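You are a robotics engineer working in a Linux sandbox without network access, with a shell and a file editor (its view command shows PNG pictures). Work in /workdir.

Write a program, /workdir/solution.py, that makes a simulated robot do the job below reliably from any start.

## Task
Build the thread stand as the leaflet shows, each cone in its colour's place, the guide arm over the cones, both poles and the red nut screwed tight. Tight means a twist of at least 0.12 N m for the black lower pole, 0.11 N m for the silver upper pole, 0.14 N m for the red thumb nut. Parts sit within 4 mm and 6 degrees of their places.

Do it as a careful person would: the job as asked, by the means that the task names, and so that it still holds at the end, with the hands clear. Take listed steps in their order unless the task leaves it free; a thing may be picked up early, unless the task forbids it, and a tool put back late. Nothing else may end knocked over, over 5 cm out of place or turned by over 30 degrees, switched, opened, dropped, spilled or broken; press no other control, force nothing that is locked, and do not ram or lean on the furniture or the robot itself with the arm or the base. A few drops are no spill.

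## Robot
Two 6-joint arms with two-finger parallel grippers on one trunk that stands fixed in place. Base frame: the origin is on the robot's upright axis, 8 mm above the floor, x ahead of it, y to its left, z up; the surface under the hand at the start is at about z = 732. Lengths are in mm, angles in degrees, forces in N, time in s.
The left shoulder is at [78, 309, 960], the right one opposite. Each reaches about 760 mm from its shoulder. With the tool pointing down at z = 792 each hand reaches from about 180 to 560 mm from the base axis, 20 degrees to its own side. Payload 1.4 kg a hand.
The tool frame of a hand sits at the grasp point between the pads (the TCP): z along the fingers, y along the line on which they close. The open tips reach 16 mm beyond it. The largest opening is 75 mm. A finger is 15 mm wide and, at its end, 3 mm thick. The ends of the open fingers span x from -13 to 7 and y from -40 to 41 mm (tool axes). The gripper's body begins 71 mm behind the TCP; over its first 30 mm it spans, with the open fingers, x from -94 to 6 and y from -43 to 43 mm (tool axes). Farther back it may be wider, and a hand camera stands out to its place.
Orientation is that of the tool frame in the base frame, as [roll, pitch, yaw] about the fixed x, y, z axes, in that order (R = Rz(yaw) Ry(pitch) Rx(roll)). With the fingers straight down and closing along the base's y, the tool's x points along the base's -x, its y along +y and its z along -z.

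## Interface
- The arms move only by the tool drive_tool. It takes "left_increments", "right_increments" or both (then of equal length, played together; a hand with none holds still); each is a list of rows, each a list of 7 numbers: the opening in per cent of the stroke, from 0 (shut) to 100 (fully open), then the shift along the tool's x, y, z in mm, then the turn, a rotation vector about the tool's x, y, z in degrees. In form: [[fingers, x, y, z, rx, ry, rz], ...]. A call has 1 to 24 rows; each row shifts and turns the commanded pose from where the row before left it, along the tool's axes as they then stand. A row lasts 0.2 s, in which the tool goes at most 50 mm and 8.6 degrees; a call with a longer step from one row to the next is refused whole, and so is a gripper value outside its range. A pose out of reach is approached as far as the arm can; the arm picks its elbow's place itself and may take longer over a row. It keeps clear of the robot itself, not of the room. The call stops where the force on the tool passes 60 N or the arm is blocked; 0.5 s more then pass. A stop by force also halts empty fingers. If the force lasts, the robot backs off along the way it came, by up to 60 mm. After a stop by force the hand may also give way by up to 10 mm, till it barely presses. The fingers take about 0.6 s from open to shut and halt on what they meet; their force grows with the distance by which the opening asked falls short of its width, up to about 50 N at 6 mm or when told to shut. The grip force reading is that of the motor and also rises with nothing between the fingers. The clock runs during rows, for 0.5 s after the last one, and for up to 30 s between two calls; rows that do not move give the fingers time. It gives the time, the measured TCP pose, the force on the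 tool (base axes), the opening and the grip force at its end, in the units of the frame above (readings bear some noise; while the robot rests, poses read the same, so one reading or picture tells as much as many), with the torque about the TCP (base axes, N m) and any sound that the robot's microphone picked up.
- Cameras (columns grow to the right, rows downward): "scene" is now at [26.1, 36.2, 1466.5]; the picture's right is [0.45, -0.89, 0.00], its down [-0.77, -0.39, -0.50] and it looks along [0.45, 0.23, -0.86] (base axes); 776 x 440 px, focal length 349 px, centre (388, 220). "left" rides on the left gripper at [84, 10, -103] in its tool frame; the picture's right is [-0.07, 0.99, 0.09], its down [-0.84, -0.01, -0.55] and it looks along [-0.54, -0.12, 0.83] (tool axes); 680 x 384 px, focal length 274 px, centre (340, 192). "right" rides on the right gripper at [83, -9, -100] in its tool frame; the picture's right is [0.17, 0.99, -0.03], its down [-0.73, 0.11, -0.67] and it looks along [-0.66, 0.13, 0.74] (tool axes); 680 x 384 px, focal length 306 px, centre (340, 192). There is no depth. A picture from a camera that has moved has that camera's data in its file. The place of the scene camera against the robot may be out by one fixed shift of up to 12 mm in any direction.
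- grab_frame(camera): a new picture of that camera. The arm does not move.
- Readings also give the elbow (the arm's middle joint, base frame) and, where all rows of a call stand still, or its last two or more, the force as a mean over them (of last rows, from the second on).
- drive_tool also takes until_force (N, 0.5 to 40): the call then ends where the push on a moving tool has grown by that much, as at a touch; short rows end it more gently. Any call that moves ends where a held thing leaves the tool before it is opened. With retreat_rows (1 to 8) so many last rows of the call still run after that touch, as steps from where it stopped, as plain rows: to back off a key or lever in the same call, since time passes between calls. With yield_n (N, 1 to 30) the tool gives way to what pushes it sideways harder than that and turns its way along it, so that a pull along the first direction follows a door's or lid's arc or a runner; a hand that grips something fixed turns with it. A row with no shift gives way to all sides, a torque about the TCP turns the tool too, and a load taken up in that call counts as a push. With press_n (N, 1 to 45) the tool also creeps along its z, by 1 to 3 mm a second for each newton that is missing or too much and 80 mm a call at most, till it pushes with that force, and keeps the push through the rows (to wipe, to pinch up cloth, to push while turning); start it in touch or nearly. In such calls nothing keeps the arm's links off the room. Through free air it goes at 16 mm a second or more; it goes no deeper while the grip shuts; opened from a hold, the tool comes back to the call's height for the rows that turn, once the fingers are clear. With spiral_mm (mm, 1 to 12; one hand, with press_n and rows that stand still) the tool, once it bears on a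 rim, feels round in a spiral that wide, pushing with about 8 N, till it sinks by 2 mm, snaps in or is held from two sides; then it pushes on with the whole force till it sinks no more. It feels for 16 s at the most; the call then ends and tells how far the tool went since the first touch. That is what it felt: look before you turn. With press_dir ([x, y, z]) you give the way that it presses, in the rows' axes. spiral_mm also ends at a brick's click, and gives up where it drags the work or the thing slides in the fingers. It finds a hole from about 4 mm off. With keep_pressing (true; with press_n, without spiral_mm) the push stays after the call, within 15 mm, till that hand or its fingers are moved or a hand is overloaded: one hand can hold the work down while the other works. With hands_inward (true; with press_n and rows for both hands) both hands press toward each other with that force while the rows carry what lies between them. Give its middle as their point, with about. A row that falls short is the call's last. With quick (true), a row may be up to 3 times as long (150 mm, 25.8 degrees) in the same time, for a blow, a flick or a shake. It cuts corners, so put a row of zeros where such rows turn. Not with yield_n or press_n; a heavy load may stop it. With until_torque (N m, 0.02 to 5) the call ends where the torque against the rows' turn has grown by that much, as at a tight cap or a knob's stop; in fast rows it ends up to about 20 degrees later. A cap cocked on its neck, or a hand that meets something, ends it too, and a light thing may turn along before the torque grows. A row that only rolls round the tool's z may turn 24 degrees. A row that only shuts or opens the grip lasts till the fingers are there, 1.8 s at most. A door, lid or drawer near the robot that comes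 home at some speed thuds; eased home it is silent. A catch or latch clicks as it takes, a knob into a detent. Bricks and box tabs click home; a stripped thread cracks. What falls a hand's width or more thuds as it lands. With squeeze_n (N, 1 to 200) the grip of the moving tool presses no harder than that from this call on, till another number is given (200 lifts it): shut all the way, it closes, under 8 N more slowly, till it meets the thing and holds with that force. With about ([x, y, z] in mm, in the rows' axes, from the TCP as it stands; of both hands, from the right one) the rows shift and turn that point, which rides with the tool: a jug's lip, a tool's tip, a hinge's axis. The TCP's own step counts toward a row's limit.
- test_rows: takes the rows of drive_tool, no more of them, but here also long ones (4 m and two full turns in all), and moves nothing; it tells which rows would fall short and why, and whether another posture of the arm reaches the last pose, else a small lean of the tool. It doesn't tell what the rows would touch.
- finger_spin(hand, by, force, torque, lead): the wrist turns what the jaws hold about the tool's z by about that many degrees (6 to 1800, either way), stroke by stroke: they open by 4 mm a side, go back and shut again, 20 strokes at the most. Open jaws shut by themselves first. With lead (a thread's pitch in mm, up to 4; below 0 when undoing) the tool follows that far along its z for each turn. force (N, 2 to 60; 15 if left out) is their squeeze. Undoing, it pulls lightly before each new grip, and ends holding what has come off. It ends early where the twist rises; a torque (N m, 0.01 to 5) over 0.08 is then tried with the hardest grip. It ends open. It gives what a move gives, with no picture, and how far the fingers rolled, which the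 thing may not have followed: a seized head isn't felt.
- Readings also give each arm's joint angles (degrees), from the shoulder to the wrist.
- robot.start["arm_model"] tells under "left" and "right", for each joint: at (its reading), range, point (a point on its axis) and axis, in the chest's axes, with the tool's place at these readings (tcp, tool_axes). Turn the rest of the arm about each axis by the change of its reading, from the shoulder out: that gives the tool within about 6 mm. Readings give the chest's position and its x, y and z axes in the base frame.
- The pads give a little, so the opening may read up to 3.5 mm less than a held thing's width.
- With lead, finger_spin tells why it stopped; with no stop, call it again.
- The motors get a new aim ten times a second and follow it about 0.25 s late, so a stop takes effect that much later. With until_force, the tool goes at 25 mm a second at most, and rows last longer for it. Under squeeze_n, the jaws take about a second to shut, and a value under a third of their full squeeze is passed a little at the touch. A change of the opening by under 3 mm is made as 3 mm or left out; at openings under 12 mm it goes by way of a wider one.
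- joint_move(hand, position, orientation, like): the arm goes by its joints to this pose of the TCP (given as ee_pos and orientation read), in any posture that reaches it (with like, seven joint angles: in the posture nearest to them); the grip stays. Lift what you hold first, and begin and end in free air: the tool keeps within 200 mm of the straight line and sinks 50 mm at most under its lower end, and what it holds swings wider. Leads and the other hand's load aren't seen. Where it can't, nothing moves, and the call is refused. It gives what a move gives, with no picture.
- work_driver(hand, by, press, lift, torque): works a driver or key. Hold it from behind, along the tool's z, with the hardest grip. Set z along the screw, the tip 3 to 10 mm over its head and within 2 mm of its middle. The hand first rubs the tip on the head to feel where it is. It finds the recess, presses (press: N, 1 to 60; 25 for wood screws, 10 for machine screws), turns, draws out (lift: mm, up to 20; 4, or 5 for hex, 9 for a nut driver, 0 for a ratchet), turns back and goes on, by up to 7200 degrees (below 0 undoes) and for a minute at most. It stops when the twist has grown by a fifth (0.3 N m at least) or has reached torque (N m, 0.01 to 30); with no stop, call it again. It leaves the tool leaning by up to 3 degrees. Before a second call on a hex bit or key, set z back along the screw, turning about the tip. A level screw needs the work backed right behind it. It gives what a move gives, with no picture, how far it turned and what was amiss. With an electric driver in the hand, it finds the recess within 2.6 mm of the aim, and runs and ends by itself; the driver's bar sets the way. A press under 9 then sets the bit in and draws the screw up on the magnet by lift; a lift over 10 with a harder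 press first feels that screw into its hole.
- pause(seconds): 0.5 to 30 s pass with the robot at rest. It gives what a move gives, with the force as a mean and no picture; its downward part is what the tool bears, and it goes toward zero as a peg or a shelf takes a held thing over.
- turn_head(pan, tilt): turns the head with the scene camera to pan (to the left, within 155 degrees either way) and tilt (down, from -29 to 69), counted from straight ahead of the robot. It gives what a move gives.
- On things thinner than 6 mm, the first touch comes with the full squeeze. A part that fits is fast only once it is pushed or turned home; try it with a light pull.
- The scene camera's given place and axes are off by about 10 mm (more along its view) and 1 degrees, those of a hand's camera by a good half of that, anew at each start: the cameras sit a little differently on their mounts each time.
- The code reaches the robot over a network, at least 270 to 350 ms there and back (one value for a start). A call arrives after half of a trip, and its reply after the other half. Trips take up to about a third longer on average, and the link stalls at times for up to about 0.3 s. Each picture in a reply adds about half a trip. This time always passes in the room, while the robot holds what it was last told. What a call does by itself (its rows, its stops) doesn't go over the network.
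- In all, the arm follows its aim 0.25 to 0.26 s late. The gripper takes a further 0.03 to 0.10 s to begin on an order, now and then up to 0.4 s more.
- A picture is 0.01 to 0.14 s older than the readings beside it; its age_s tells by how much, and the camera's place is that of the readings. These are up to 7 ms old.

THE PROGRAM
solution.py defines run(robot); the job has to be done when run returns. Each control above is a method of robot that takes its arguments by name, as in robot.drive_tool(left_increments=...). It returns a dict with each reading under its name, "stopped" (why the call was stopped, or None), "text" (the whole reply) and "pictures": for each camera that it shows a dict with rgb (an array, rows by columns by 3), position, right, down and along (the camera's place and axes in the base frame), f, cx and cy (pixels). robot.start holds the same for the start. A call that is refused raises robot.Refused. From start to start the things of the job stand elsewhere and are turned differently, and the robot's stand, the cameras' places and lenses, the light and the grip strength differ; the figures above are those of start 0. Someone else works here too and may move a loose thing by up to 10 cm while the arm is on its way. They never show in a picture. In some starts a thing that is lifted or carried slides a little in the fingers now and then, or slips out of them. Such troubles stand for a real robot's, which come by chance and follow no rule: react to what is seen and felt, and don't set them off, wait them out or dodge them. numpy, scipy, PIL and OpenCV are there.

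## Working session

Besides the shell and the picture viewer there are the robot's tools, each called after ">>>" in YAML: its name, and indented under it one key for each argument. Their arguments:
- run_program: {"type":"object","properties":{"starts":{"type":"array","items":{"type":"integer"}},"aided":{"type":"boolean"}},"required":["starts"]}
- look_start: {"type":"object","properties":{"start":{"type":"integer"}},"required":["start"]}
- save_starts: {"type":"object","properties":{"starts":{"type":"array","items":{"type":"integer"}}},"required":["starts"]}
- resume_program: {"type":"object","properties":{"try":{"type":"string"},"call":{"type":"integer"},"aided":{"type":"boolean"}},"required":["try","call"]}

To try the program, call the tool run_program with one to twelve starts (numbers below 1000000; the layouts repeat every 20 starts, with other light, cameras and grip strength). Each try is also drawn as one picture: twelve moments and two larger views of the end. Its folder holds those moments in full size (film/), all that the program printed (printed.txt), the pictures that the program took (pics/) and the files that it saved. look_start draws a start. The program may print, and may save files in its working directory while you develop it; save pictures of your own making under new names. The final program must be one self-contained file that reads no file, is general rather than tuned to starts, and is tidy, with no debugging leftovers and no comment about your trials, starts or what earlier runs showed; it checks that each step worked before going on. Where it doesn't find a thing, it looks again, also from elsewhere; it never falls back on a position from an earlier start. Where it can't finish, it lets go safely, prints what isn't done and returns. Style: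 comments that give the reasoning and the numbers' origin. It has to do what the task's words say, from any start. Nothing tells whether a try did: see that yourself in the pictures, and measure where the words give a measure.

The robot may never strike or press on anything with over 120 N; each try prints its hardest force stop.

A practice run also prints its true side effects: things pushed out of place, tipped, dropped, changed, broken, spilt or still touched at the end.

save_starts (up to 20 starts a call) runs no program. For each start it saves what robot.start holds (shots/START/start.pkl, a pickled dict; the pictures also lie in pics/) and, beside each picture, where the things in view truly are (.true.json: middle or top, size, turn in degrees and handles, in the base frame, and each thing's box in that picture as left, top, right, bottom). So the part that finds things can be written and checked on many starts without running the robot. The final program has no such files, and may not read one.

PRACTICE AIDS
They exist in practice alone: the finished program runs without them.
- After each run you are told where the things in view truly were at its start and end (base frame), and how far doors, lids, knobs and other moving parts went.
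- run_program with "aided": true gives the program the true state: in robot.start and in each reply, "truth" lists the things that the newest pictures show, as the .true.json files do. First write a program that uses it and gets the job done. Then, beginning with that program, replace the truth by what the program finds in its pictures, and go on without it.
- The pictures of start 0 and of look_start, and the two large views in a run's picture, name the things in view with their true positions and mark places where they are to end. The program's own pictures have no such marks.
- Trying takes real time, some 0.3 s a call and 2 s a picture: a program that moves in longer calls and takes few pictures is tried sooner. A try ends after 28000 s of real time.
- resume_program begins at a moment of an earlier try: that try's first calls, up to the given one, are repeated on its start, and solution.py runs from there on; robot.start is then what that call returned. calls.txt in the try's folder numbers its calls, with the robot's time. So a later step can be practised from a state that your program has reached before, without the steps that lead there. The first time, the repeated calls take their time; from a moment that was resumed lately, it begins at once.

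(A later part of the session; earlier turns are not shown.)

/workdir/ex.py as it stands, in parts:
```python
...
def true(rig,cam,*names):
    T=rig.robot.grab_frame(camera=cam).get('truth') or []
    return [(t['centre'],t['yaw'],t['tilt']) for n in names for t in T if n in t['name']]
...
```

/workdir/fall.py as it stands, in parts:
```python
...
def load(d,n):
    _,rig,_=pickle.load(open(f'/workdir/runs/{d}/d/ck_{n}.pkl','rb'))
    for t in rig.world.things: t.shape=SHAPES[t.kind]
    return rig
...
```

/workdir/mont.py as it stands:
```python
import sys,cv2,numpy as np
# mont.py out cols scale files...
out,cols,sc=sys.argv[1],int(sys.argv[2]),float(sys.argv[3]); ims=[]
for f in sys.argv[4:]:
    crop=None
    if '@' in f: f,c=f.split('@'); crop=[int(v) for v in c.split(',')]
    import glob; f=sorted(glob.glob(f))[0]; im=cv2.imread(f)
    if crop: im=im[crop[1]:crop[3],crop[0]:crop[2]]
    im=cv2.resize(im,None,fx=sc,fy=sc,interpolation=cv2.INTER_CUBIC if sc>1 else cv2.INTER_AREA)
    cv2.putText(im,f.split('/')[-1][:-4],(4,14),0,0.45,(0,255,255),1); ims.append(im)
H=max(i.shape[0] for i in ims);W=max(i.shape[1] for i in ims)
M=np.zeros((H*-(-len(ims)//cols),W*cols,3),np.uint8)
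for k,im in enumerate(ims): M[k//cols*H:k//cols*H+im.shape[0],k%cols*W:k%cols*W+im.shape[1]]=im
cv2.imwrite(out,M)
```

>>> run_program:
  starts: [567,569,573,574,575,576,577,578,579,580]

```text
start 567: the program ran to its end; ended at 2354 s after 1250 calls; force stops 0; side effects: none; picture: runs/045_start567/film.png
truly, at the start (base frame, mm): steel spindle middle [485.0, -90.0, 792.0], turned 147.0 degrees; black cone dish middle [636.0, 295.0, 739.0], turned 111.0 degrees; white cone centre middle [350.0, 261.0, 745.0], turned -74.0 degrees; teal thread cone middle [551.0, 660.0, 784.0], turned -88.0 degrees; steel spindle middle [489.0, -139.0, 792.0], turned 98.0 degrees; black cone dish middle [489.0, 586.0, 739.0], turned -104.0 degrees; white cone centre middle [570.0, 410.0, 745.0], turned -36.0 degrees; cream thread cone middle [395.0, 503.0, 784.0], turned 148.0 degrees; steel spindle middle [492.0, -187.0, 792.0], turned 179.0 degrees; black cone dish middle [610.0, 497.0, 739.0], turned 148.0 degrees; white cone centre middle [458.0, 328.0, 745.0], turned -137.0 degrees; orange thread cone middle [489.0, 419.0, 784.0], turned -95.0 degrees; green guide arm middle [397.0, 75.0, 740.0], turned -103.0 degrees; pink thread eyelet middle [429.0, -4.0, 737.0], turned 128.0 degrees; pink thread eyelet middle [338.0, -146.0, 737.0], turned 4.0 degrees; pink thread eyelet middle [636.0, -104.0, 737.0], turned 71.0 degrees
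truly, at the end (base frame, mm): black cone dish middle [536.0, 154.0, 759.0], turned 100.0 degrees; teal thread cone middle [484.0, 221.0, 808.0], turned -139.0 degrees; black cone dish middle [482.0, 222.0, 759.0], turned -105.0 degrees; cream thread cone middle [536.0, 155.0, 808.0], turned 97.0 degrees; black cone dish middle [591.0, 87.0, 759.0], turned 86.0 degrees; orange thread cone middle [591.0, 86.0, 808.0], turned -136.0 degrees; green guide arm middle [566.0, 177.0, 995.0], turned -51.0 degrees; pink thread eyelet middle [536.0, 154.0, 992.0], turned -24.0 degrees; pink thread eyelet middle [592.0, 87.0, 992.0], turned 33.0 degrees; pink thread eyelet middle [482.0, 220.0, 992.0], turned 149.0 degrees; black lower pole middle [595.0, 201.0, 827.0], turned 157.0 degrees; silver upper pole middle [595.0, 201.0, 949.0], turned -15.0 degrees; red thumb nut middle [595.0, 201.0, 1013.0], turned 37.0 degrees
The thread stand is built. Tightened to: lower pole 0.74 N m, nut 0.44 N m, upper pole 0.49 N m.

start 569: the program ran to its end; ended at 2507 s after 1378 calls; force stops 0; side effects: none; picture: runs/045_start569/film.png
truly, at the start (base frame, mm): steel spindle middle [402.0, -232.0, 792.0], turned 156.0 degrees; black cone dish middle [482.0, 333.0, 741.0], turned -6.0 degrees; white cone centre middle [389.0, 195.0, 747.0], turned -46.0 degrees; teal thread cone middle [399.0, 285.0, 784.0], turned 149.0 degrees; steel spindle middle [428.0, -271.0, 792.0], turned 55.0 degrees; black cone dish middle [499.0, 459.0, 741.0], turned -153.0 degrees; white cone centre middle [450.0, 171.0, 747.0], turned -21.0 degrees; cream thread cone middle [611.0, 352.0, 784.0], turned -34.0 degrees; steel spindle middle [455.0, -310.0, 792.0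], turned -60.0 degrees; black cone dish middle [698.0, 483.0, 741.0], turned 43.0 degrees; white cone centre middle [338.0, 372.0, 747.0], turned -76.0 degrees; orange thread cone middle [641.0, 248.0, 784.0], turned -106.0 degrees; green guide arm middle [329.0, 43.0, 742.0], turned -94.0 degrees; pink thread eyelet middle [448.0, 50.0, 739.0], turned -179.0 degrees; pink thread eyelet middle [306.0, -66.0, 739.0], turned -136.0 degrees; pink thread eyelet middle [627.0, -187.0, 739.0], turned -50.0 degrees
truly, at the end (base frame, mm): black cone dish middle [533.0, -75.0, 760.0], turned 8.0 degrees; teal thread cone middle [552.0, 90.0, 807.0], turned 122.0 degrees; black cone dish middle [542.0, 8.0, 760.0], turned 169.0 degrees; cream thread cone middle [543.0, 7.0, 807.0], turned -71.0 degrees; black cone dish middle [550.0, 90.0, 760.0], turned 6.0 degrees; orange thread cone middle [534.0, -76.0, 807.0], turned -123.0 degrees; green guide arm middle [578.0, 4.0, 987.0], turned -96.0 degrees; pink thread eyelet middle [542.0, 8.0, 985.0], turned 153.0 degrees; pink thread eyelet middle [533.0, -74.0, 985.0], turned -164.0 degrees; pink thread eyelet middle [551.0, 91.0, 985.0], turned -18.0 degrees; black lower pole middle [614.0, 0.0, 825.0], turned 11.0 degrees; silver upper pole middle [614.0, 0.0, 943.0], turned -92.0 degrees; red thumb nut middle [614.0, 0.0, 1005.0], turned 157.0 degrees; red ankle cap middle [494.0, 724.0, 742.0], turned -131.0 degrees
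The thread stand is built. Tightened to: lower pole 0.33 N m, nut 0.35 N m, upper pole 0.29 N m.

start 573: the program ran to its end; ended at 2599 s after 1418 calls; force stops 0; side effects: none; picture: runs/045_start573/film.png
truly, at the start (base frame, mm): steel spindle middle [470.0, -41.0, 803.0], turned -175.0 degrees; black cone dish middle [328.0, 587.0, 751.0], turned 171.0 degrees; white cone centre middle [433.0, 673.0, 756.0], turned 167.0 degrees; teal thread cone middle [709.0, 256.0, 796.0], turned -74.0 degrees; steel spindle middle [473.0, -90.0, 803.0], turned -115.0 degrees; black cone dish middle [469.0, 501.0, 751.0], turned 163.0 degrees; white cone centre middle [488.0, 368.0, 756.0], turned -90.0 degrees; cream thread cone middle [387.0, 477.0, 796.0], turned 12.0 degrees; steel spindle middle [476.0, -139.0, 803.0], turned 179.0 degrees; black cone dish middle [598.0, 608.0, 751.0], turned -153.0 degrees; white cone centre middle [594.0, 405.0, 756.0], turned 87.0 degrees; orange thread cone middle [325.0, 406.0, 796.0], turned 49.0 degrees; green guide arm middle [396.0, 144.0, 752.0], turned -79.0 degrees; pink thread eyelet middle [698.0, 159.0, 749.0], turned 58.0 degrees; pink thread eyelet middle [678.0, 5.0, 749.0], turned 152.0 degrees; pink thread eyelet middle [343.0, 55.0, 749.0], turned -133.0 degrees
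truly, at the end (base frame, mm): black cone dish middle [585.0, 261.0, 770.0], turned 102.0 degrees; teal thread cone middle [586.0, 260.0, 819.0], turned -53.0 degrees; black cone dish middle [544.0, 184.0, 770.0], turned -165.0 degrees; cream thread cone middle [546.0, 183.0, 819.0], turned -36.0 degrees; black cone dish middle [503.0, 108.0, 770.0], turned 148.0 degrees; orange thread cone middle [502.0, 108.0, 819.0], turned -39.0 degrees; green guide arm middle [577.0, 166.0, 1007.0], turned -118.0 degrees; pink thread eyelet middle [544.0, 183.0, 1004.0], turned 60.0 degrees; pink thread eyelet middle [503.0, 107.0, 1004.0], turned 170.0 degrees; pink thread eyelet middle [584.0, 260.0, 1004.0], turned -97.0 degrees; black lower pole middle [610.0, 148.0, 839.0], turned 47.0 degrees; silver upper pole middle [610.0, 148.0, 960.0], turned 16.0 degrees; red thumb nut middle [610.0, 148.0, 1025.0], turned -145.0 degrees; red ankle cap middle [415.0, 810.0, 751.0], turned -131.0 degrees; green rivet tray middle [395.0, 854.0, 746.0], turned -131.0 degrees
The thread stand is built. Tightened to: lower pole 0.30 N m, nut 0.38 N m, upper pole 0.32 N m.

start 574: the program ran to its end; ended at 2411 s after 1256 calls; force stops 0; side effects: none; picture: runs/045_start574/film.png
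truly, at the start (base frame, mm): steel spindle middle [463.0, -120.0, 802.0], turned 57.0 degrees; black cone dish middle [400.0, 579.0, 749.0], turned -41.0 degrees; white cone centre middle [359.0, 279.0, 755.0], turned -6.0 degrees; teal thread cone middle [523.0, 342.0, 794.0], turned 151.0 degrees; steel spindle middle [462.0, -169.0, 802.0], turned -26.0 degrees; black cone dish middle [543.0, 527.0, 749.0], turned -122.0 degrees; white cone centre middle [419.0, 303.0, 755.0], turned 40.0 degrees; cream thread cone middle [655.0, 365.0, 794.0], turned -108.0 degrees; steel spindle middle [460.0, -218.0, 802.0], turned 67.0 degrees; black cone dish middle [644.0, 472.0, 749.0], turned 171.0 degrees; white cone centre middle [667.0, 655.0, 755.0], turned 145.0 degrees; orange thread cone middle [371.0, 421.0, 794.0], turned -132.0 degrees; green guide arm middle [387.0, 95.0, 750.0], turned -78.0 degrees; pink thread eyelet middle [388.0, -48.0, 747.0], turned 61.0 degrees; pink thread eyelet middle [584.0, -29.0, 747.0], turned -73.0 degrees; black lower pole middle [535.0, -213.0, 829.0], turned -165.0 degrees
truly, at the end (base frame, mm): black cone dish middle [653.0, 69.0, 769.0], turned -69.0 degrees; teal thread cone middle [522.0, 178.0, 818.0], turned 130.0 degrees; black cone dish middle [521.0, 178.0, 769.0], turned -143.0 degrees; cream thread cone middle [586.0, 123.0, 818.0], turned -108.0 degrees; black cone dish middle [587.0, 123.0, 769.0], turned 172.0 degrees; orange thread cone middle [655.0, 67.0, 818.0], turned 158.0 degrees; green guide arm middle [611.0, 152.0, 1005.0], turned -39.0 degrees; pink thread eyelet middle [521.0, 177.0, 1002.0], turned 71.0 degrees; pink thread eyelet middle [587.0, 123.0, 1002.0], turned -53.0 degrees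; pink thread eyelet middle [654.0, 68.0, 1002.0], turned 84.0 degrees; black lower pole middle [635.0, 181.0, 837.0], turned -137.0 degrees; silver upper pole middle [635.0, 181.0, 959.0], turned -114.0 degrees; red thumb nut middle [635.0, 181.0, 1023.0], turned -112.0 degrees
The thread stand is built. Tightened to: lower pole 0.39 N m, nut 0.35 N m, upper pole 0.50 N m.

start 575: the program ran to its end; ended at 2359 s after 1331 calls; force stops 0; side effects: none; picture: runs/045_start575/film.png
truly, at the start (base frame, mm): steel spindle middle [500.0, -165.0, 810.0], turned -109.0 degrees; black cone dish middle [540.0, 399.0, 757.0], turned -123.0 degrees; white cone centre middle [415.0, 352.0, 763.0], turned 101.0 degrees; teal thread cone middle [401.0, 579.0, 802.0], turned 87.0 degrees; steel spindle middle [478.0, -209.0, 810.0], turned -40.0 degrees; black cone dish middle [504.0, 548.0, 757.0], turned -85.0 degrees; white cone centre middle [639.0, 342.0, 763.0], turned -108.0 degrees; orange thread cone middle [627.0, 649.0, 802.0], turned -81.0 degrees; steel spindle middle [456.0, -252.0, 810.0], turned -169.0 degrees; black cone dish middle [623.0, 522.0, 757.0], turned -100.0 degrees; white cone centre middle [675.0, -25.0, 763.0], turned -13.0 degrees; cream thread cone middle [395.0, 449.0, 802.0], turned 155.0 degrees; green guide arm middle [387.0, 153.0, 758.0], turned -95.0 degrees; pink thread eyelet middle [383.0, -31.0, 755.0], turned 106.0 degrees; pink thread eyelet middle [666.0, -161.0, 755.0], turned 121.0 degrees; pink thread eyelet middle [538.0, -133.0, 755.0], turned 84.0 degrees
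truly, at the end (base frame, mm): black cone dish middle [555.0, 126.0, 777.0], turned 171.0 degrees; teal thread cone middle [595.0, 203.0, 826.0], turned 40.0 degrees; black cone dish middle [594.0, 203.0, 777.0], turned -172.0 degrees; orange thread cone middle [556.0, 127.0, 826.0], turned -128.0 degrees; black cone dish middle [515.0, 50.0, 777.0], turned -165.0 degrees; cream thread cone middle [514.0, 49.0, 826.0], turned 98.0 degrees; green guide arm middle [588.0, 110.0, 1012.0], turned -117.0 degrees; pink thread eyelet middle [555.0, 127.0, 1010.0], turned 149.0 degrees; pink thread eyelet middle [594.0, 203.0, 1010.0], turned 134.0 degrees; pink thread eyelet middle [515.0, 51.0, 1010.0], turned 96.0 degrees; black lower pole middle [621.0, 93.0, 845.0], turned -37.0 degrees; silver upper pole middle [621.0, 93.0, 966.0], turned 116.0 degrees; red thumb nut middle [621.0, 93.0, 1031.0], turned 26.0 degrees; brass rivet cap middle [442.0, 779.0, 758.0], turned -91.0 degrees
Trying again: the eyelet is no longer where it was
The thread stand is built. Tightened to: lower pole 0.69 N m, nut 0.43 N m, upper pole 0.64 N m.

start 576: the program ran to its end; ended at 2545 s after 1393 calls; force stops 0; side effects: none; picture: runs/045_start576/film.png
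truly, at the start (base frame, mm): steel spindle middle [406.0, -237.0, 796.0], turned 84.0 degrees; black cone dish middle [458.0, 491.0, 746.0], turned 2.0 degrees; white cone centre middle [321.0, 210.0, 751.0], turned 70.0 degrees; teal thread cone middle [474.0, 324.0, 789.0], turned -180.0 degrees; steel spindle middle [401.0, -284.0, 796.0], turned 19.0 degrees; black cone dish middle [555.0, 508.0, 746.0], turned -103.0 degrees; white cone centre middle [498.0, 259.0, 751.0], turned -35.0 degrees; cream thread cone middle [593.0, 172.0, 789.0], turned -53.0 degrees; steel spindle middle [396.0, -331.0, 796.0], turned -53.0 degrees; black cone dish middle [565.0, 389.0, 746.0], turned -118.0 degrees; white cone centre middle [571.0, 278.0, 751.0], turned -170.0 degrees; orange thread cone middle [349.0, 359.0, 789.0], turned -83.0 degrees; green guide arm middle [308.0, 3.0, 747.0], turned -95.0 degrees; pink thread eyelet middle [301.0, 1.0, 749.0], turned 31.0 degrees; pink thread eyelet middle [431.0, -440.0, 744.0], turned 84.0 degrees; pink thread eyelet middle [352.0, -146.0, 744.0], turned 129.0 degrees
truly, at the end (base frame, mm): black cone dish middle [507.0, 39.0, 764.0], turned -52.0 degrees; teal thread cone middle [509.0, 39.0, 812.0], turned 146.0 degrees; black cone dish middle [502.0, -45.0, 764.0], turned -158.0 degrees; cream thread cone middle [502.0, -46.0, 812.0], turned -68.0 degrees; black cone dish middle [496.0, -127.0, 764.0], turned -121.0 degrees; orange thread cone middle [496.0, -129.0, 812.0], turned -149.0 degrees; green guide arm middle [537.0, -47.0, 992.0], turned -95.0 degrees; pink thread eyelet middle [495.0, -127.0, 989.0], turned 13.0 degrees; pink thread eyelet middle [502.0, -44.0, 989.0], turned 124.0 degrees;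 pink thread eyelet middle [508.0, 38.0, 989.0], turned 156.0 degrees; black lower pole middle [573.0, -49.0, 830.0], turned 122.0 degrees; silver upper pole middle [573.0, -49.0, 947.0], turned 158.0 degrees; red thumb nut middle [573.0, -49.0, 1009.0], turned -52.0 degrees; green rivet tray middle [442.0, 672.0, 742.0], turned -92.0 degrees; red ankle cap middle [482.0, 647.0, 746.0], turned -92.0 degrees; parts rack middle [401.0, -308.0, 760.0], turned -96.0 degrees
Trying again: the guide arm is no longer where it was
The thread stand is built. Tightened to: lower pole 0.21 N m, nut 0.44 N m, upper pole 0.20 N m.

start 577: the program ran to its end; ended at 2413 s after 1327 calls; force stops 0; side effects: none; picture: runs/045_start577/film.png
truly, at the start (base frame, mm): steel spindle middle [481.0, -47.0, 796.0], turned 157.0 degrees; black cone dish middle [420.0, 570.0, 744.0], turned 3.0 degrees; white cone centre middle [471.0, 417.0, 750.0], turned 171.0 degrees; cream thread cone middle [397.0, 414.0, 788.0], turned 84.0 degrees; steel spindle middle [483.0, -95.0, 796.0], turned -171.0 degrees; black cone dish middle [545.0, 663.0, 744.0], turned 176.0 degrees; white cone centre middle [521.0, 520.0, 750.0], turned 61.0 degrees; orange thread cone middle [710.0, 350.0, 788.0], turned 49.0 degrees; steel spindle middle [485.0, -142.0, 796.0], turned 92.0 degrees; black cone dish middle [653.0, 494.0, 744.0], turned -42.0 degrees; white cone centre middle [681.0, 118.0, 750.0], turned -76.0 degrees; teal thread cone middle [555.0, 416.0, 788.0], turned -36.0 degrees; green guide arm middle [376.0, 159.0, 745.0], turned -88.0 degrees; pink thread eyelet middle [484.0, -303.0, 743.0], turned 118.0 degrees; pink thread eyelet middle [366.0,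 72.0, 743.0], turned 16.0 degrees; pink thread eyelet middle [451.0, 22.0, 743.0], turned 100.0 degrees
truly, at the end (base frame, mm): black cone dish middle [544.0, 188.0, 764.0], turned -40.0 degrees; cream thread cone middle [544.0, 273.0, 811.0], turned 64.0 degrees; black cone dish middle [543.0, 105.0, 764.0], turned 155.0 degrees; orange thread cone middle [545.0, 187.0, 811.0], turned 37.0 degrees; black cone dish middle [544.0, 273.0, 764.0], turned -11.0 degrees; teal thread cone middle [544.0, 105.0, 811.0], turned -67.0 degrees; green guide arm middle [580.0, 188.0, 995.0], turned -90.0 degrees; pink thread eyelet middle [543.0, 188.0, 992.0], turned -178.0 degrees; pink thread eyelet middle [544.0, 273.0, 992.0], turned 15.0 degrees; pink thread eyelet middle [544.0, 105.0, 992.0], turned 109.0 degrees; black lower pole middle [617.0, 188.0, 830.0], turned 73.0 degrees; silver upper pole middle [617.0, 188.0, 949.0], turned -99.0 degrees; red thumb nut middle [617.0, 188.0, 1012.0], turned -173.0 degrees
The thread stand is built. Tightened to: lower pole 0.46 N m, upper pole 0.37 N m, nut 0.31 N m.

start 578: the program ran to its end; ended at 2264 s after 1221 calls; force stops 0; side effects: none; picture: runs/045_start578/film.png
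truly, at the start (base frame, mm): steel spindle middle [345.0, -260.0, 807.0], turned 9.0 degrees; black cone dish middle [277.0, 486.0, 756.0], turned -124.0 degrees; white cone centre middle [258.0, 139.0, 762.0], turned -104.0 degrees; teal thread cone middle [393.0, 463.0, 799.0], turned -7.0 degrees; steel spindle middle [328.0, -304.0, 807.0], turned -158.0 degrees; black cone dish middle [284.0, 293.0, 756.0], turned -130.0 degrees; white cone centre middle [475.0, 222.0, 762.0], turned -66.0 degrees; orange thread cone middle [503.0, 344.0, 799.0], turned -158.0 degrees; steel spindle middle [312.0, -348.0, 807.0], turned -89.0 degrees; black cone dish middle [558.0, 414.0, 756.0], turned 173.0 degrees; white cone centre middle [379.0, 354.0, 762.0], turned 43.0 degrees; cream thread cone middle [192.0, 330.0, 799.0], turned 136.0 degrees; green guide arm middle [239.0, -66.0, 757.0], turned 139.0 degrees; pink thread eyelet middle [279.0, 65.0, 754.0], turned -135.0 degrees; pink thread eyelet middle [524.0, -321.0, 754.0], turned -90.0 degrees; pink thread eyelet middle [535.0, -149.0, 754.0], turned 26.0 degrees
truly, at the end (base frame, mm): black cone dish middle [421.0, -10.0, 775.0], turned -134.0 degrees; teal thread cone middle [406.0, 70.0, 822.0], turned -57.0 degrees; black cone dish middle [437.0, -91.0, 775.0], turned -149.0 degrees; orange thread cone middle [422.0, -11.0, 822.0], turned 163.0 degrees; black cone dish middle [406.0, 71.0, 775.0], turned 174.0 degrees; cream thread cone middle [438.0, -90.0, 822.0], turned 44.0 degrees; green guide arm middle [457.0, -3.0, 1001.0], turned -80.0 degrees; pink thread eyelet middle [407.0, 72.0, 999.0], turned -93.0 degrees; pink thread eyelet middle [422.0, -9.0, 999.0], turned -29.0 degrees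; pink thread eyelet middle [436.0, -91.0, 999.0], turned 17.0 degrees; black lower pole middle [492.0, 3.0, 840.0], turned 0.0 degrees; silver upper pole middle [492.0, 3.0, 957.0], turned -103.0 degrees; red thumb nut middle [492.0, 3.0, 1019.0], turned -5.0 degrees; red ankle cap middle [349.0, 743.0, 756.0], turned -123.0 degrees; parts rack middle [322.0, -328.0, 770.0], turned -110.0 degrees; green rivet tray middle [326.0, 782.0, 752.0], turned -123.0 degrees
Trying again: the hand met something beside the dish
Trying again: the hand met something beside the dish
The thread stand is built. Tightened to: lower pole 0.37 N m, upper pole 0.65 N m, nut 0.36 N m.

start 579: the program ran to its end; ended at 2863 s after 1570 calls; force stops 0; side effects: none; picture: runs/045_start579/film.png
truly, at the start (base frame, mm): steel spindle middle [519.0, -103.0, 802.0], turned -3.0 degrees; black cone dish middle [361.0, 664.0, 750.0], turned -102.0 degrees; white cone centre middle [393.0, 487.0, 756.0], turned 83.0 degrees; teal thread cone middle [584.0, 381.0, 795.0], turned -135.0 degrees; steel spindle middle [492.0, -143.0, 802.0], turned 81.0 degrees; black cone dish middle [508.0, 627.0, 750.0], turned 48.0 degrees; white cone centre middle [332.0, 412.0, 756.0], turned 69.0 degrees; cream thread cone middle [483.0, 488.0, 795.0], turned -46.0 degrees; steel spindle middle [465.0, -183.0, 802.0], turned -13.0 degrees; black cone dish middle [627.0, 657.0, 750.0], turned 119.0 degrees; white cone centre middle [421.0, 408.0, 756.0], turned -96.0 degrees; orange thread cone middle [580.0, 475.0, 795.0], turned -75.0 degrees; green guide arm middle [339.0, 258.0, 751.0], turned -95.0 degrees; pink thread eyelet middle [355.0, 55.0, 748.0], turned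 -7.0 degrees; pink thread eyelet middle [300.0, -26.0, 748.0], turned -60.0 degrees; black lower pole middle [558.0, -146.0, 829.0], turned 103.0 degrees
truly, at the end (base frame, mm): black cone dish middle [585.0, 85.0, 769.0], turned -138.0 degrees; teal thread cone middle [467.0, 208.0, 818.0], turned -161.0 degrees; black cone dish middle [525.0, 146.0, 769.0], turned 42.0 degrees; cream thread cone middle [527.0, 145.0, 818.0], turned -83.0 degrees; black cone dish middle [465.0, 207.0, 769.0], turned 73.0 degrees; orange thread cone middle [586.0, 86.0, 818.0], turned -122.0 degrees; green guide arm middle [552.0, 171.0, 1003.0], turned -45.0 degrees; pink thread eyelet middle [526.0, 145.0, 1000.0], turned 15.0 degrees; pink thread eyelet middle [586.0, 86.0, 1000.0], turned -4.0 degrees; black lower pole middle [578.0, 198.0, 837.0], turned -19.0 degrees; silver upper pole middle [578.0, 198.0, 957.0], turned 76.0 degrees; red thumb nut middle [578.0, 198.0, 1021.0], turned 128.0 degrees
Trying again: the left hand is blocked
Trying again: the seat of the spindle is out of reach
Trying again: the seat of the spindle is out of reach
Trying again: no free way for the left arm
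Trying again: the upper pole slipped out of the fingers
Trying again: no hand can bring the eyelet to its seat
Trying again: no hand can bring the eyelet to its seat
Trying again: no hand can bring the eyelet to its seat
Trying again: no hand can bring the eyelet to its seat
Trying again: no hand can bring the eyelet to its seat
Trying again: no hand can bring the eyelet to its seat
Trying again: no hand can bring the eyelet to its seat
Stopped: no hand can bring the eyelet to its seat. Not done: the eyelets, the last check.

start 580: the program ran to its end; ended at 2382 s after 1259 calls; force stops 0; side effects: none; picture: runs/045_start580/film.png
truly, at the start (base frame, mm): steel spindle middle [493.0, -98.0, 792.0], turned -142.0 degrees; black cone dish middle [275.0, 515.0, 740.0], turned 13.0 degrees; white cone centre middle [302.0, 310.0, 746.0], turned 131.0 degrees; teal thread cone middle [412.0, 394.0, 784.0], turned -138.0 degrees; steel spindle middle [491.0, -145.0, 792.0], turned 8.0 degrees; black cone dish middle [434.0, 552.0, 740.0], turned -176.0 degrees; white cone centre middle [626.0, 305.0, 746.0], turned 83.0 degrees; orange thread cone middle [499.0, 386.0, 784.0], turned 168.0 degrees; steel spindle middle [489.0, -193.0, 792.0], turned -153.0 degrees; black cone dish middle [568.0, 515.0, 740.0], turned 115.0 degrees; white cone centre middle [572.0, 684.0, 746.0], turned 36.0 degrees; cream thread cone middle [337.0, 412.0, 784.0], turned -96.0 degrees; green guide arm middle [390.0, 30.0, 741.0], turned -104.0 degrees; pink thread eyelet middle [638.0, -120.0, 739.0], turned 45.0 degrees; pink thread eyelet middle [440.0, -313.0, 739.0], turned -61.0 degrees; pink thread eyelet middle [288.0, -6.0, 739.0], turned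 115.0 degrees
truly, at the end (base frame, mm): black cone dish middle [547.0, 92.0, 759.0], turned 23.0 degrees; teal thread cone middle [459.0, 236.0, 807.0], turned -168.0 degrees; black cone dish middle [504.0, 164.0, 759.0], turned 154.0 degrees; orange thread cone middle [504.0, 164.0, 807.0], turned 139.0 degrees; black cone dish middle [461.0, 237.0, 759.0], turned 102.0 degrees; cream thread cone middle [545.0, 93.0, 807.0], turned -165.0 degrees; green guide arm middle [535.0, 183.0, 990.0], turned -60.0 degrees; pink thread eyelet middle [461.0, 237.0, 988.0], turned 103.0 degrees; pink thread eyelet middle [503.0, 165.0, 988.0], turned 2.0 degrees; pink thread eyelet middle [545.0, 92.0, 988.0], turned 127.0 degrees; black lower pole middle [567.0, 201.0, 826.0], turned -148.0 degrees; silver upper pole middle [566.0, 201.0, 945.0], turned -60.0 degrees; red thumb nut middle [566.0, 201.0, 1008.0], turned -42.0 degrees; brass rivet cap middle [286.0, 773.0, 741.0], turned -132.0 degrees; brass rivet cap middle [255.0, 801.0, 741.0], turned -132.0 degrees; red ankle cap middle [345.0, 776.0, 741.0], turned -132.0 degrees
The thread stand is built. Tightened to: lower pole 0.24 N m, nut 0.36 N m, upper pole 0.24 N m.
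```

```bash
cd /workdir; python3 chk.py 045; cat rr.py | head -50; ls runs/045_start579 runs/045_start579/film; ls runs/045_start579/pics | grep png | tail -40 | tr '\n' ' '
```

```text
"""replay a logged run from a checkpoint with the present code; hooks may watch"""
import sys;sys.path[:0]=['/workdir']
import os,full,core,mock
from dv import *
def rerun(d,n,stop=1e9):
    os.makedirs('/tmp/rr/d',exist_ok=True);os.chdir('/tmp/rr')
    M=mock.Mock(d);M.i=[i for i,l in enumerate(M.L) if l[0]==n][-1];M.L=[l for l in M.L if l[0]<=stop]
    import re;full.DROPS.clear();full.S['armed']=None;step=0
    for l in open(f'/workdir/runs/{d}/d/out.txt'):
        m=re.match(r'\d+ == done (\d+)',l);step=int(m[1])+1 if m else step
        if ' DROP ' in l and 'at hover' not in l: full.DROPS.add(step)
    try: full.go(M,f'/workdir/runs/{d}/d/ck_{n}.pkl')
    except mock.Done as e: print('done',e)
    os.chdir('/workdir');return full.S['rig']
runs/045_start579:
calls.txt
film
film.png
pics
printed.txt
solution.py

runs/045_start579/film:
00_0s.png
01_473s.png
02_1057s.png
03_1464s.png
04_1862s.png
05_2146s.png
06_2611s.png
07_2834s.png
08_2846s.png
09_2854s.png
10_2859s.png
11_2863s.png
902_left.png 904_left.png 906_left.png 908_left.png 910_left.png 914_right.png 917_right.png 919_right.png 934_scene.png 935_scene.png 936_scene.png 938_right.png 940_right.png 942_right.png 944_scene.png 946_right.png 948_right.png 950_right.png 953_scene.png 955_left.png 957_left.png 959_left.png 962_scene.png 964_left.png 966_left.png 969_scene.png 971_right.png 973_right.png 975_right.png 977_right.png 980_left.png 982_left.png 984_left.png 986_left.png 988_left.png 990_left.png 992_left.png 994_left.png 996_left.png 998_left.png 
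```

View /workdir/runs/045_start579/film.png

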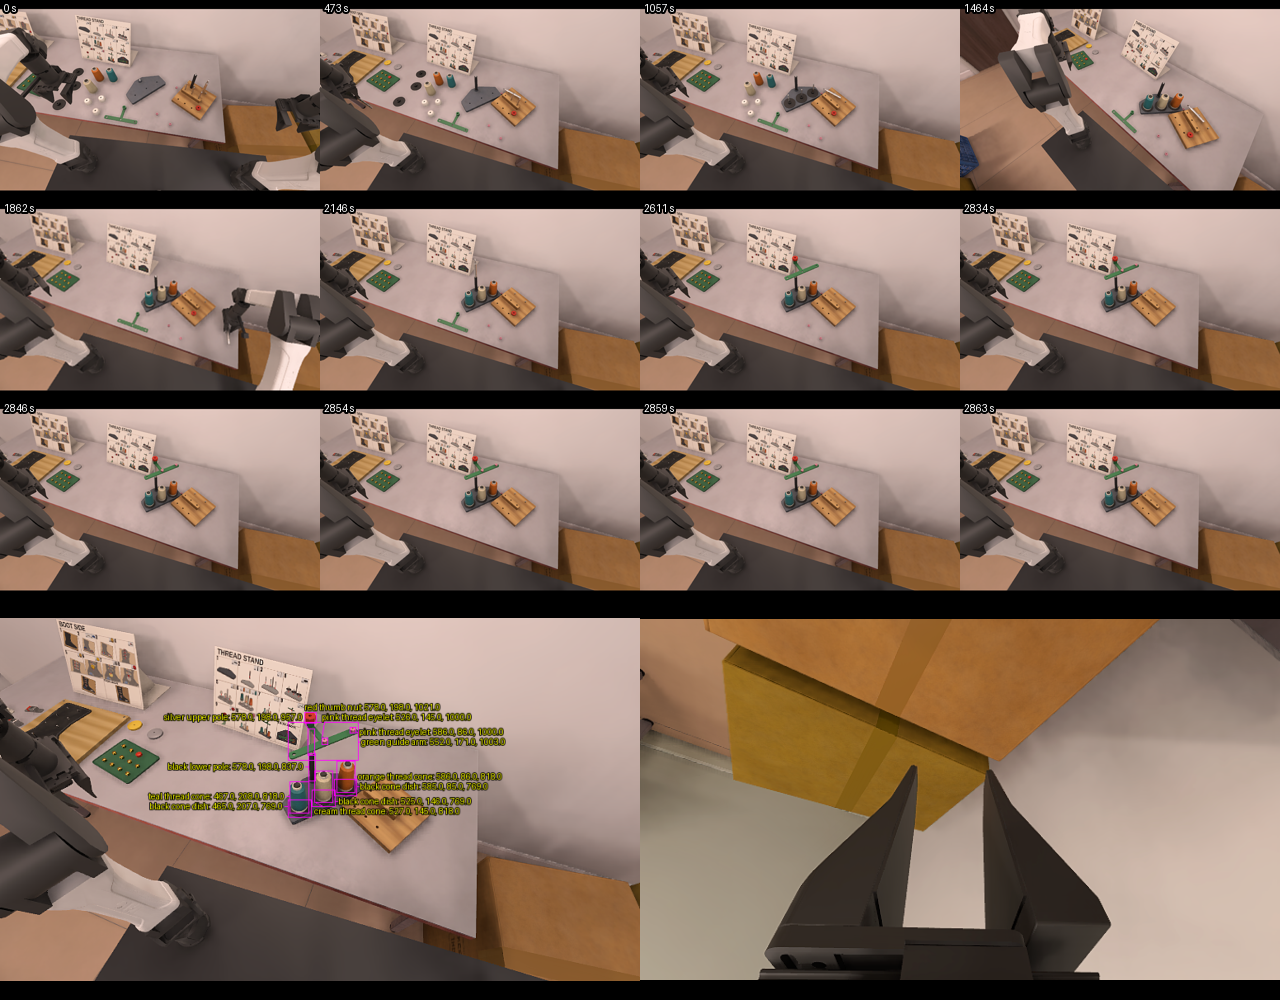

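```bash
cd /workdir && P=runs/045_start579/pics; ls $P | grep png | sort -n | tail -32 | tr '\n' ' '; echo; ls $P | grep png | sort -n | head -60 | tr '\n' ' '; ls shots | head -30 | tr '\n' ' '; grep -l eyelet shots/19/pics/*.true.json; python3 - <<'E'
import json,glob
for f in glob.glob('shots/19/pics/*.true.json'):
    d=json.load(open(f)); d=d if isinstance(d,list) else d.get('things',d)
    print(f,[(t.get('name'),t.get('middle')) for t in d if 'eyelet' in str(t.get('name')) or 'rack' in str(t.get('name')) or 'foot' in str(t.get('name'))])
E
```

```text
1562_right.png 1564_left.png 1569_left.png 1570_right.png 1573_left.png 1574_right.png 1577_scene.png 1580_left.png 1582_left.png 1584_left.png 1591_left.png 1592_right.png 1594_left.png 1602_left.png 1603_right.png 1606_left.png 1607_right.png 1610_scene.png 1611_scene.png 1612_scene.png 1613_scene.png 1614_scene.png 1615_scene.png 1616_scene.png 1617_scene.png 1618_scene.png 1619_scene.png 1620_scene.png 1621_scene.png 1622_scene.png 1623_scene.png 1624_scene.png 
000_left.png 000_right.png 000_scene.png 005_scene.png 007_scene.png 009_scene.png 011_left.png 014_left.png 016_left.png 019_left.png 021_left.png 024_left.png 026_left.png 029_left.png 035_right.png 037_right.png 039_right.png 042_right.png 044_right.png 047_right.png 049_right.png 052_right.png 058_scene.png 060_left.png 064_right.png 067_right.png 069_right.png 072_right.png 074_right.png 077_right.png 081_left.png 084_left.png 086_left.png 089_scene.png 095_left.png 097_left.png 099_left.png 110_left.png 111_right.png 113_left.png 114_right.png 116_left.png 123_left.png 124_right.png 128_left.png 129_right.png 130_scene.png 136_left.png 138_left.png 154_left.png 163_left.png 169_left.png 176_left.png 183_left.png 190_left.png 197_left.png 207_left.png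 215_left.png 221_left.png 228_left.png 0 1 10 11 12 13 14 15 16 17 18 19 2 20 21 27 3 31 36 4 40 5 6 7 8 9 shots/19/pics/000_left.true.json
shots/19/pics/000_right.true.json
shots/19/pics/000_scene.true.json
shots/19/pics/000_scene.true.json [('pink thread eyelet', None), ('pink thread eyelet', None), ('pink thread eyelet', None)]
shots/19/pics/000_right.true.json [('pink thread eyelet', None), ('pink thread eyelet', None), ('pink thread eyelet', None)]
shots/19/pics/000_left.true.json [('pink thread eyelet', None), ('pink thread eyelet', None), ('pink thread eyelet', None)]
```

```bash
cd /workdir && P=runs/045_start579/pics; python3 mont.py m.png 3 0.55 $P/058_scene.png $P/064_right.png $P/072_right.png $P/081_left.png $P/089_scene.png $P/1610_scene.png; python3 - <<'E'
import json,glob
d=json.load(open('shots/19/pics/000_scene.true.json')); d=d if isinstance(d,list) else d.get('things',d)
print([t for t in d if 'eyelet' in str(t.get('name'))])
E
cat src/h_plan.py | sed -n 1,52p;  sed -n 86,200p src/h_plan.py
```

```text
[{'name': 'pink thread eyelet', 'centre': [557.0, -52.0, 748.0], 'size': [15.0, 15.0, 14.0], 'yaw': -53.0, 'tilt': 0, 'foot_top_z': [741.0, 755.0]}, {'name': 'pink thread eyelet', 'centre': [355.0, 55.0, 748.0], 'size': [15.0, 15.0, 14.0], 'yaw': -7.0, 'tilt': 0, 'foot_top_z': [741.0, 755.0]}, {'name': 'pink thread eyelet', 'centre': [300.0, -26.0, 748.0], 'size': [15.0, 15.0, 14.0], 'yaw': -60.0, 'tilt': 0, 'foot_top_z': [741.0, 755.0], 'box': [419, 265, 425, 271]}]


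# ----------------------------------------------------------------------------
# Choosing grips. The stand is too far and too high for fingers that point straight
# down, so they lean forward. They always close level, across the part's axis.
# ----------------------------------------------------------------------------
class Grip:
    """How a kind of part is held. places: where on its axis the pads may take it, and how far
    behind their tips (low parts get the very tips); lift: what frees it from where it stands."""

    def __init__(self, places, width, squeeze, lift=30.0):
        self.places, self.width, self.squeeze, self.lift = places, width, squeeze, lift
        self.gap = min(STROKE, width + 18)


HARD = 200      # as a squeeze: no limit, which gives about 50 N
GRIPS = {
    "lower pole": Grip([(95, 11), (65, 11), (30, 11)], 16.5, HARD),
    "upper pole": Grip([(70, 11), (45, 11), (22, 11)], 15.0, HARD),
    # A spindle stands 38 mm deep in the rack, and has to clear it even if it slides down by 3 cm in the fingers.
    "spindle": Grip([(60, 11), (85, 11), (25, 11)], 7.4, HARD, lift=75), "dish": Grip([(9, 0)], 20.2, 40),
    "centre": Grip([(12, 0), (20, 0), (20, 7)], 35.0, 30), "guide arm": Grip([(9.5, 0)], 20.6, 50),
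    "nut": Grip([(8, 0), (13, 3.5)], 28.5, 26), "eyelet": Grip([(9.5, 0), (12.5, 3.5)], 13.8, 25),
    "foot": Grip([(FOOT_TOP + 5.5, 0)], 23.0, HARD, lift=0), **{cone: Grip([(76, 9)], 46.0, 25) for cone in CONES},
}
YAWS = np.array(sorted(range(-100, 101, 10), key=abs))      # from the arm's own direction
PITCHES = sorted({*range(-180, 180, 6), 45, 51, 56})    # finer where the arm reaches farthest
BEST_PITCH = 36     # leaves the wrist mid-range over the stand and the camera a good view


def tool_at(point, yaw, pitch, bite, floor=0.0):
    """The tool pose that has a point between the pads, bite behind the tips, which stay off the floor.
    At the very tips it is the lower corner of a leaning pad that holds."""
    R = tool_turn(yaw, pitch)
    T = pose(R, point - R @ (0 if bite else pitch / 12, 0, 15 - bite))
    return shifted(T, Z * max(0.0, floor + 1.5 - apply(T, TIP_CORNERS)[:, 2].min()))


class Hold(NamedTuple):
    """A hand's place on a part; pitch counts from the part's axis, side from the guide arm's bar."""
    hand: str
    height: float
    bite: float
    pitch: float
    side: float = None

    def tool(self, thing, T, yaw, lean=0.0):
        """The tool pose with the part at T, its axis leaning by lean toward the hand's heading yaw."""
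        floor = (thing.shape.cloud @ T[2, :3]).min() * thing.scale() + T[2, 3]
        point = apply(T, (thing.axis + Z * self.height) * thing.scale())
        return tool_at(point, yaw, wrap(self.pitch - lean), self.bite, floor)

    cost += 1.2 * max(0, 15 - least) + 0.6 * max(0, 60 - q[2])
    clear = room.around(q, gap, 20) if least >= 0 and cost < limit else 0
    if clear > 3.5 and cost + 3 * (20 - clear) < limit:
        clear = room.along(poses, gap, clear)
    return cost + 3 * (20 - clear) if clear > 3.5 else np.inf


def fits_hand(thing, T, tool):
    """Whether the part at T stays clear of the palm and the camera."""
    P = apply(T, thing.shape.cloud * thing.scale())
    return all(shape.distance(apply(inv(B), P)).min() > 5 for shape, B, _ in hand_bodies(tool, 0)[2:])


FALLEN = 35     # degrees; a part that is tilted less only leans on something


def on_its_side(T):
    return FALLEN < tilt_of(T) < 180 - FALLEN


def stances(T, root):
    """(yaw, lean): the headings from which level jaws can take a part at T, and how far it leans that way."""
    axis, spin = T[:3, 2], heading(T[:3, 0])
    if on_its_side(T):
        return [(heading(axis), tilt_of(T)), (heading(axis) + 180, -tilt_of(T))]
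    axes = [(yaw, turn(-Z * yaw) @ axis) for yaw in spin + np.round(heading(T[:3, 3] - root) - spin, -1) + YAWS]
    return [(yaw, np.arctan2(ahead, up) / RAD) for yaw, (ahead, aside, up) in axes if abs(aside) < np.sin(11 * RAD)]


class Stop:
    """A pose in which a part rests, with (cost, yaw, lean) for each Hold that a hand can have on it there."""

    def __init__(self, world, thing, T, lift, only=None, reserved=()):
        self.pose, self.ways, grip = T, {}, GRIPS[thing.kind]
        for hand in (hand for hand in HANDS if norm(level(T[:3, 3] - ROOTS[hand])) < 820):
            room = Room(world, hand, [thing], True, reserved)
            for (yaw, lean), place, pitch in itertools.product(stances(T, ROOTS[hand]), grip.places, PITCHES):
                side = round(yaw - heading(T[:3, 0])) % 360 if thing.kind == "guide arm" else None
                hold = Hold(hand, *place, pitch, side)
                upright = abs(lean) < FALLEN
                if -45 < wrap(pitch - lean) < 85 and (hold.bite or upright) and (only is None or hold in only):
                    # A hold that has come to nothing more than once gives way to others.
                    tries = sum(kind == thing.kind and old[:2] == hold[:2] and abs(old.pitch - pitch) < 10
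                                for kind, old in world.tried)
                    extra = 4 * grip.places.index(place) + abs(pitch - BEST_PITCH) / 4 * upright
                    extra += 8 * max(0, tries - 1) ** 2
                    tool, limit = hold.tool(thing, T, yaw, lean), self.ways.get(hold, [np.inf])[0] - extra
                    cost = access_cost(room, tool, grip.gap, lift, limit)
                    if cost < limit and fits_hand(thing, T, tool):
                        self.ways[hold] = cost + extra, yaw, lean
        self.cost = min((way[0] for way in self.ways.values()), default=np.inf)


class Carry(NamedTuple):
    cost: float
    hold: Hold
    source: Stop
    target: Stop


def easiest_carry(source, target):
    costs = {hold: way[0] + target.ways[hold][0] for hold, way in source.ways.items() if hold in target.ways}
    hold = min(costs, key=costs.get, default=None)
    return Carry(costs.get(hold, np.inf), hold, source, target)


def free_poses(world, thing, R):
    """Roomy poses on the table: between the arms, and close in front of each, where its wrist turns farthest.
    R is the part's turn as the nearer arm sees it."""
    others = KDTree(np.vstack([t.point(t.shape.cloud)[:, :2] for t in world.things if t is not thing]))
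    own, options = thing.shape.cloud[::len(thing.shape.cloud) // 80 + 1] * thing.scale(), []
    # A standing part could topple over the table's edge; a lying one may roll a little toward its neighbours.
    margin, least = (50, 25) if on_its_side(pose(R)) else (25 + thing.shape.radius, 18)
    for spot in itertools.product(range(250, 600, 20), range(-400, 620, 20), [world.table_z()]):
        if max(depth_in(patch, spot) for patch in world.table_patches) > margin:
            away = turn(Z * heading(spot - ROOTS[nearest_hand(spot)]))
            T = shifted(resting_pose(thing.kind, away @ R, thing.scale()), spot)
            room = others.query(apply(T, own)[:, :2])[0].min()
            options += [(min(room, 70), T)] * int(room > least)
    best = {np.argmax([room - 0.35 * norm(T[:2, 3] - wish) for room, T in options])
            for wish in ((380, 0), (300, 0), (470, 0), (320, 300), (320, -300)) if options}
    return [options[i][1] for i in best]


def table_stops(world, thing, tilts, only=None, reserved=()):
    """Stops on the bare table, with the part's top tilted so far away from the arm or toward it."""
    return [Stop(world, thing, T, 30, only, reserved) for tilt in tilts
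            for spin in ((0, -90, 90, 180) if thing.kind == "guide arm" else (0, 180) if tilt % 180 else (0,))
            for T in free_poses(world, thing, turn(Z * spin) @ turn(Y * tilt))]


def rests(thing):
    """The tilts at which a part may be put down. One that stands on its head is righted by way of lying.
    The wrist can't quite lay it flat from there, but it sinks onto its side from 14 degrees short."""
    tilt, upright = tilt_of(thing.pose()), [0] * (thing.kind != "spindle")
    if thing.kind not in FALLEN_TILTS or (tilt < FALLEN and upright):
        return upright
    flat = FALLEN_TILTS[thing.kind][-1]
    return upright + ([flat, flat + 14, 180] if tilt > 180 - FALLEN else [flat])


def plan_carry(world, thing, goal, detours=True):
    """The first Carry on the easiest way to a goal Stop, with the cost of the whole way (inf if there is none).
    Where no one hold suits both ends, the part is set down on the table and taken anew."""
    source = Stop(world, thing, thing.pose(), GRIPS[thing.kind].lift)
    direct = easiest_carry(source, goal)
    detour = 90 if "pole" in thing.kind else 40     # a pole left standing by itself may topple
    if not detours or direct.cost <= source.cost + goal.cost + detour:
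        return direct
    stops = table_stops(world, thing, rests(thing))
    best = {stop: easiest_carry(stop, goal) for stop in [source, *stops]}
    for _, a, b in itertools.product(range(3), best, stops):
        first = easiest_carry(a, b)
        if first.cost + detour + best[b].cost < best[a].cost:
            best[a] = first._replace(cost=first.cost + detour + best[b].cost)
```

View /workdir/m.png

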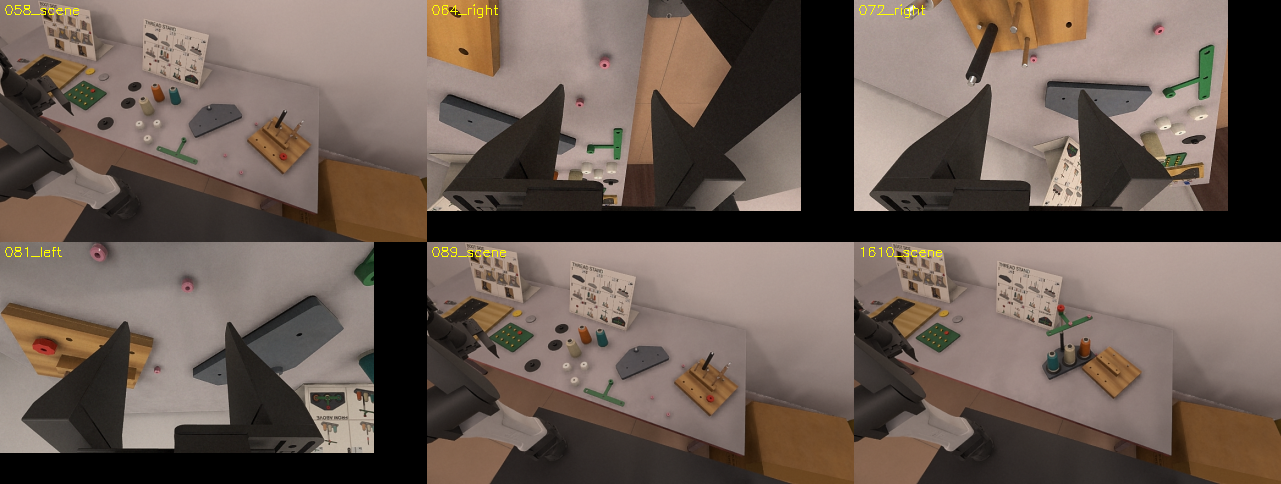

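```bash
cd /workdir && P=runs/045_start579/pics; ls $P | grep scene.png | sort -n | tr '\n' ' ' | cut -c1-600; echo; ls $P | grep png | sort -n | sed -n 60,110p | tr '\n' ' '; python3 mont.py m.png 3 1.3 $(for n in $(ls $P | grep scene.png | sort -n | sed -n 6,14p); do echo $P/$n@330,120,610,320; done)
```

```text
000_scene.png 005_scene.png 007_scene.png 009_scene.png 058_scene.png 089_scene.png 130_scene.png 242_scene.png 248_scene.png 257_scene.png 291_scene.png 292_scene.png 298_scene.png 299_scene.png 308_scene.png 309_scene.png 313_scene.png 314_scene.png 367_scene.png 400_scene.png 419_scene.png 449_scene.png 493_scene.png 540_scene.png 571_scene.png 593_scene.png 634_scene.png 662_scene.png 678_scene.png 718_scene.png 760_scene.png 796_scene.png 828_scene.png 857_scene.png 858_scene.png 866_scene.png 875_scene.png 884_scene.png 893_scene.png 934_scene.png 935_scene.png 936_scene.png 944_scene.pn

228_left.png 235_left.png 242_scene.png 243_left.png 248_scene.png 249_left.png 257_scene.png 261_left.png 263_left.png 265_left.png 277_left.png 278_right.png 280_left.png 281_right.png 284_left.png 291_scene.png 292_scene.png 295_left.png 298_scene.png 299_scene.png 302_left.png 308_scene.png 309_scene.png 313_scene.png 314_scene.png 316_right.png 318_right.png 320_right.png 325_left.png 328_left.png 330_left.png 342_left.png 343_right.png 345_left.png 346_right.png 349_left.png 356_left.png 357_right.png 360_left.png 361_right.png 367_scene.png 370_right.png 372_right.png 374_right.png 386_right.png 387_left.png 389_right.png 390_left.png 392_right.png 397_right.png 398_left.png 
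```

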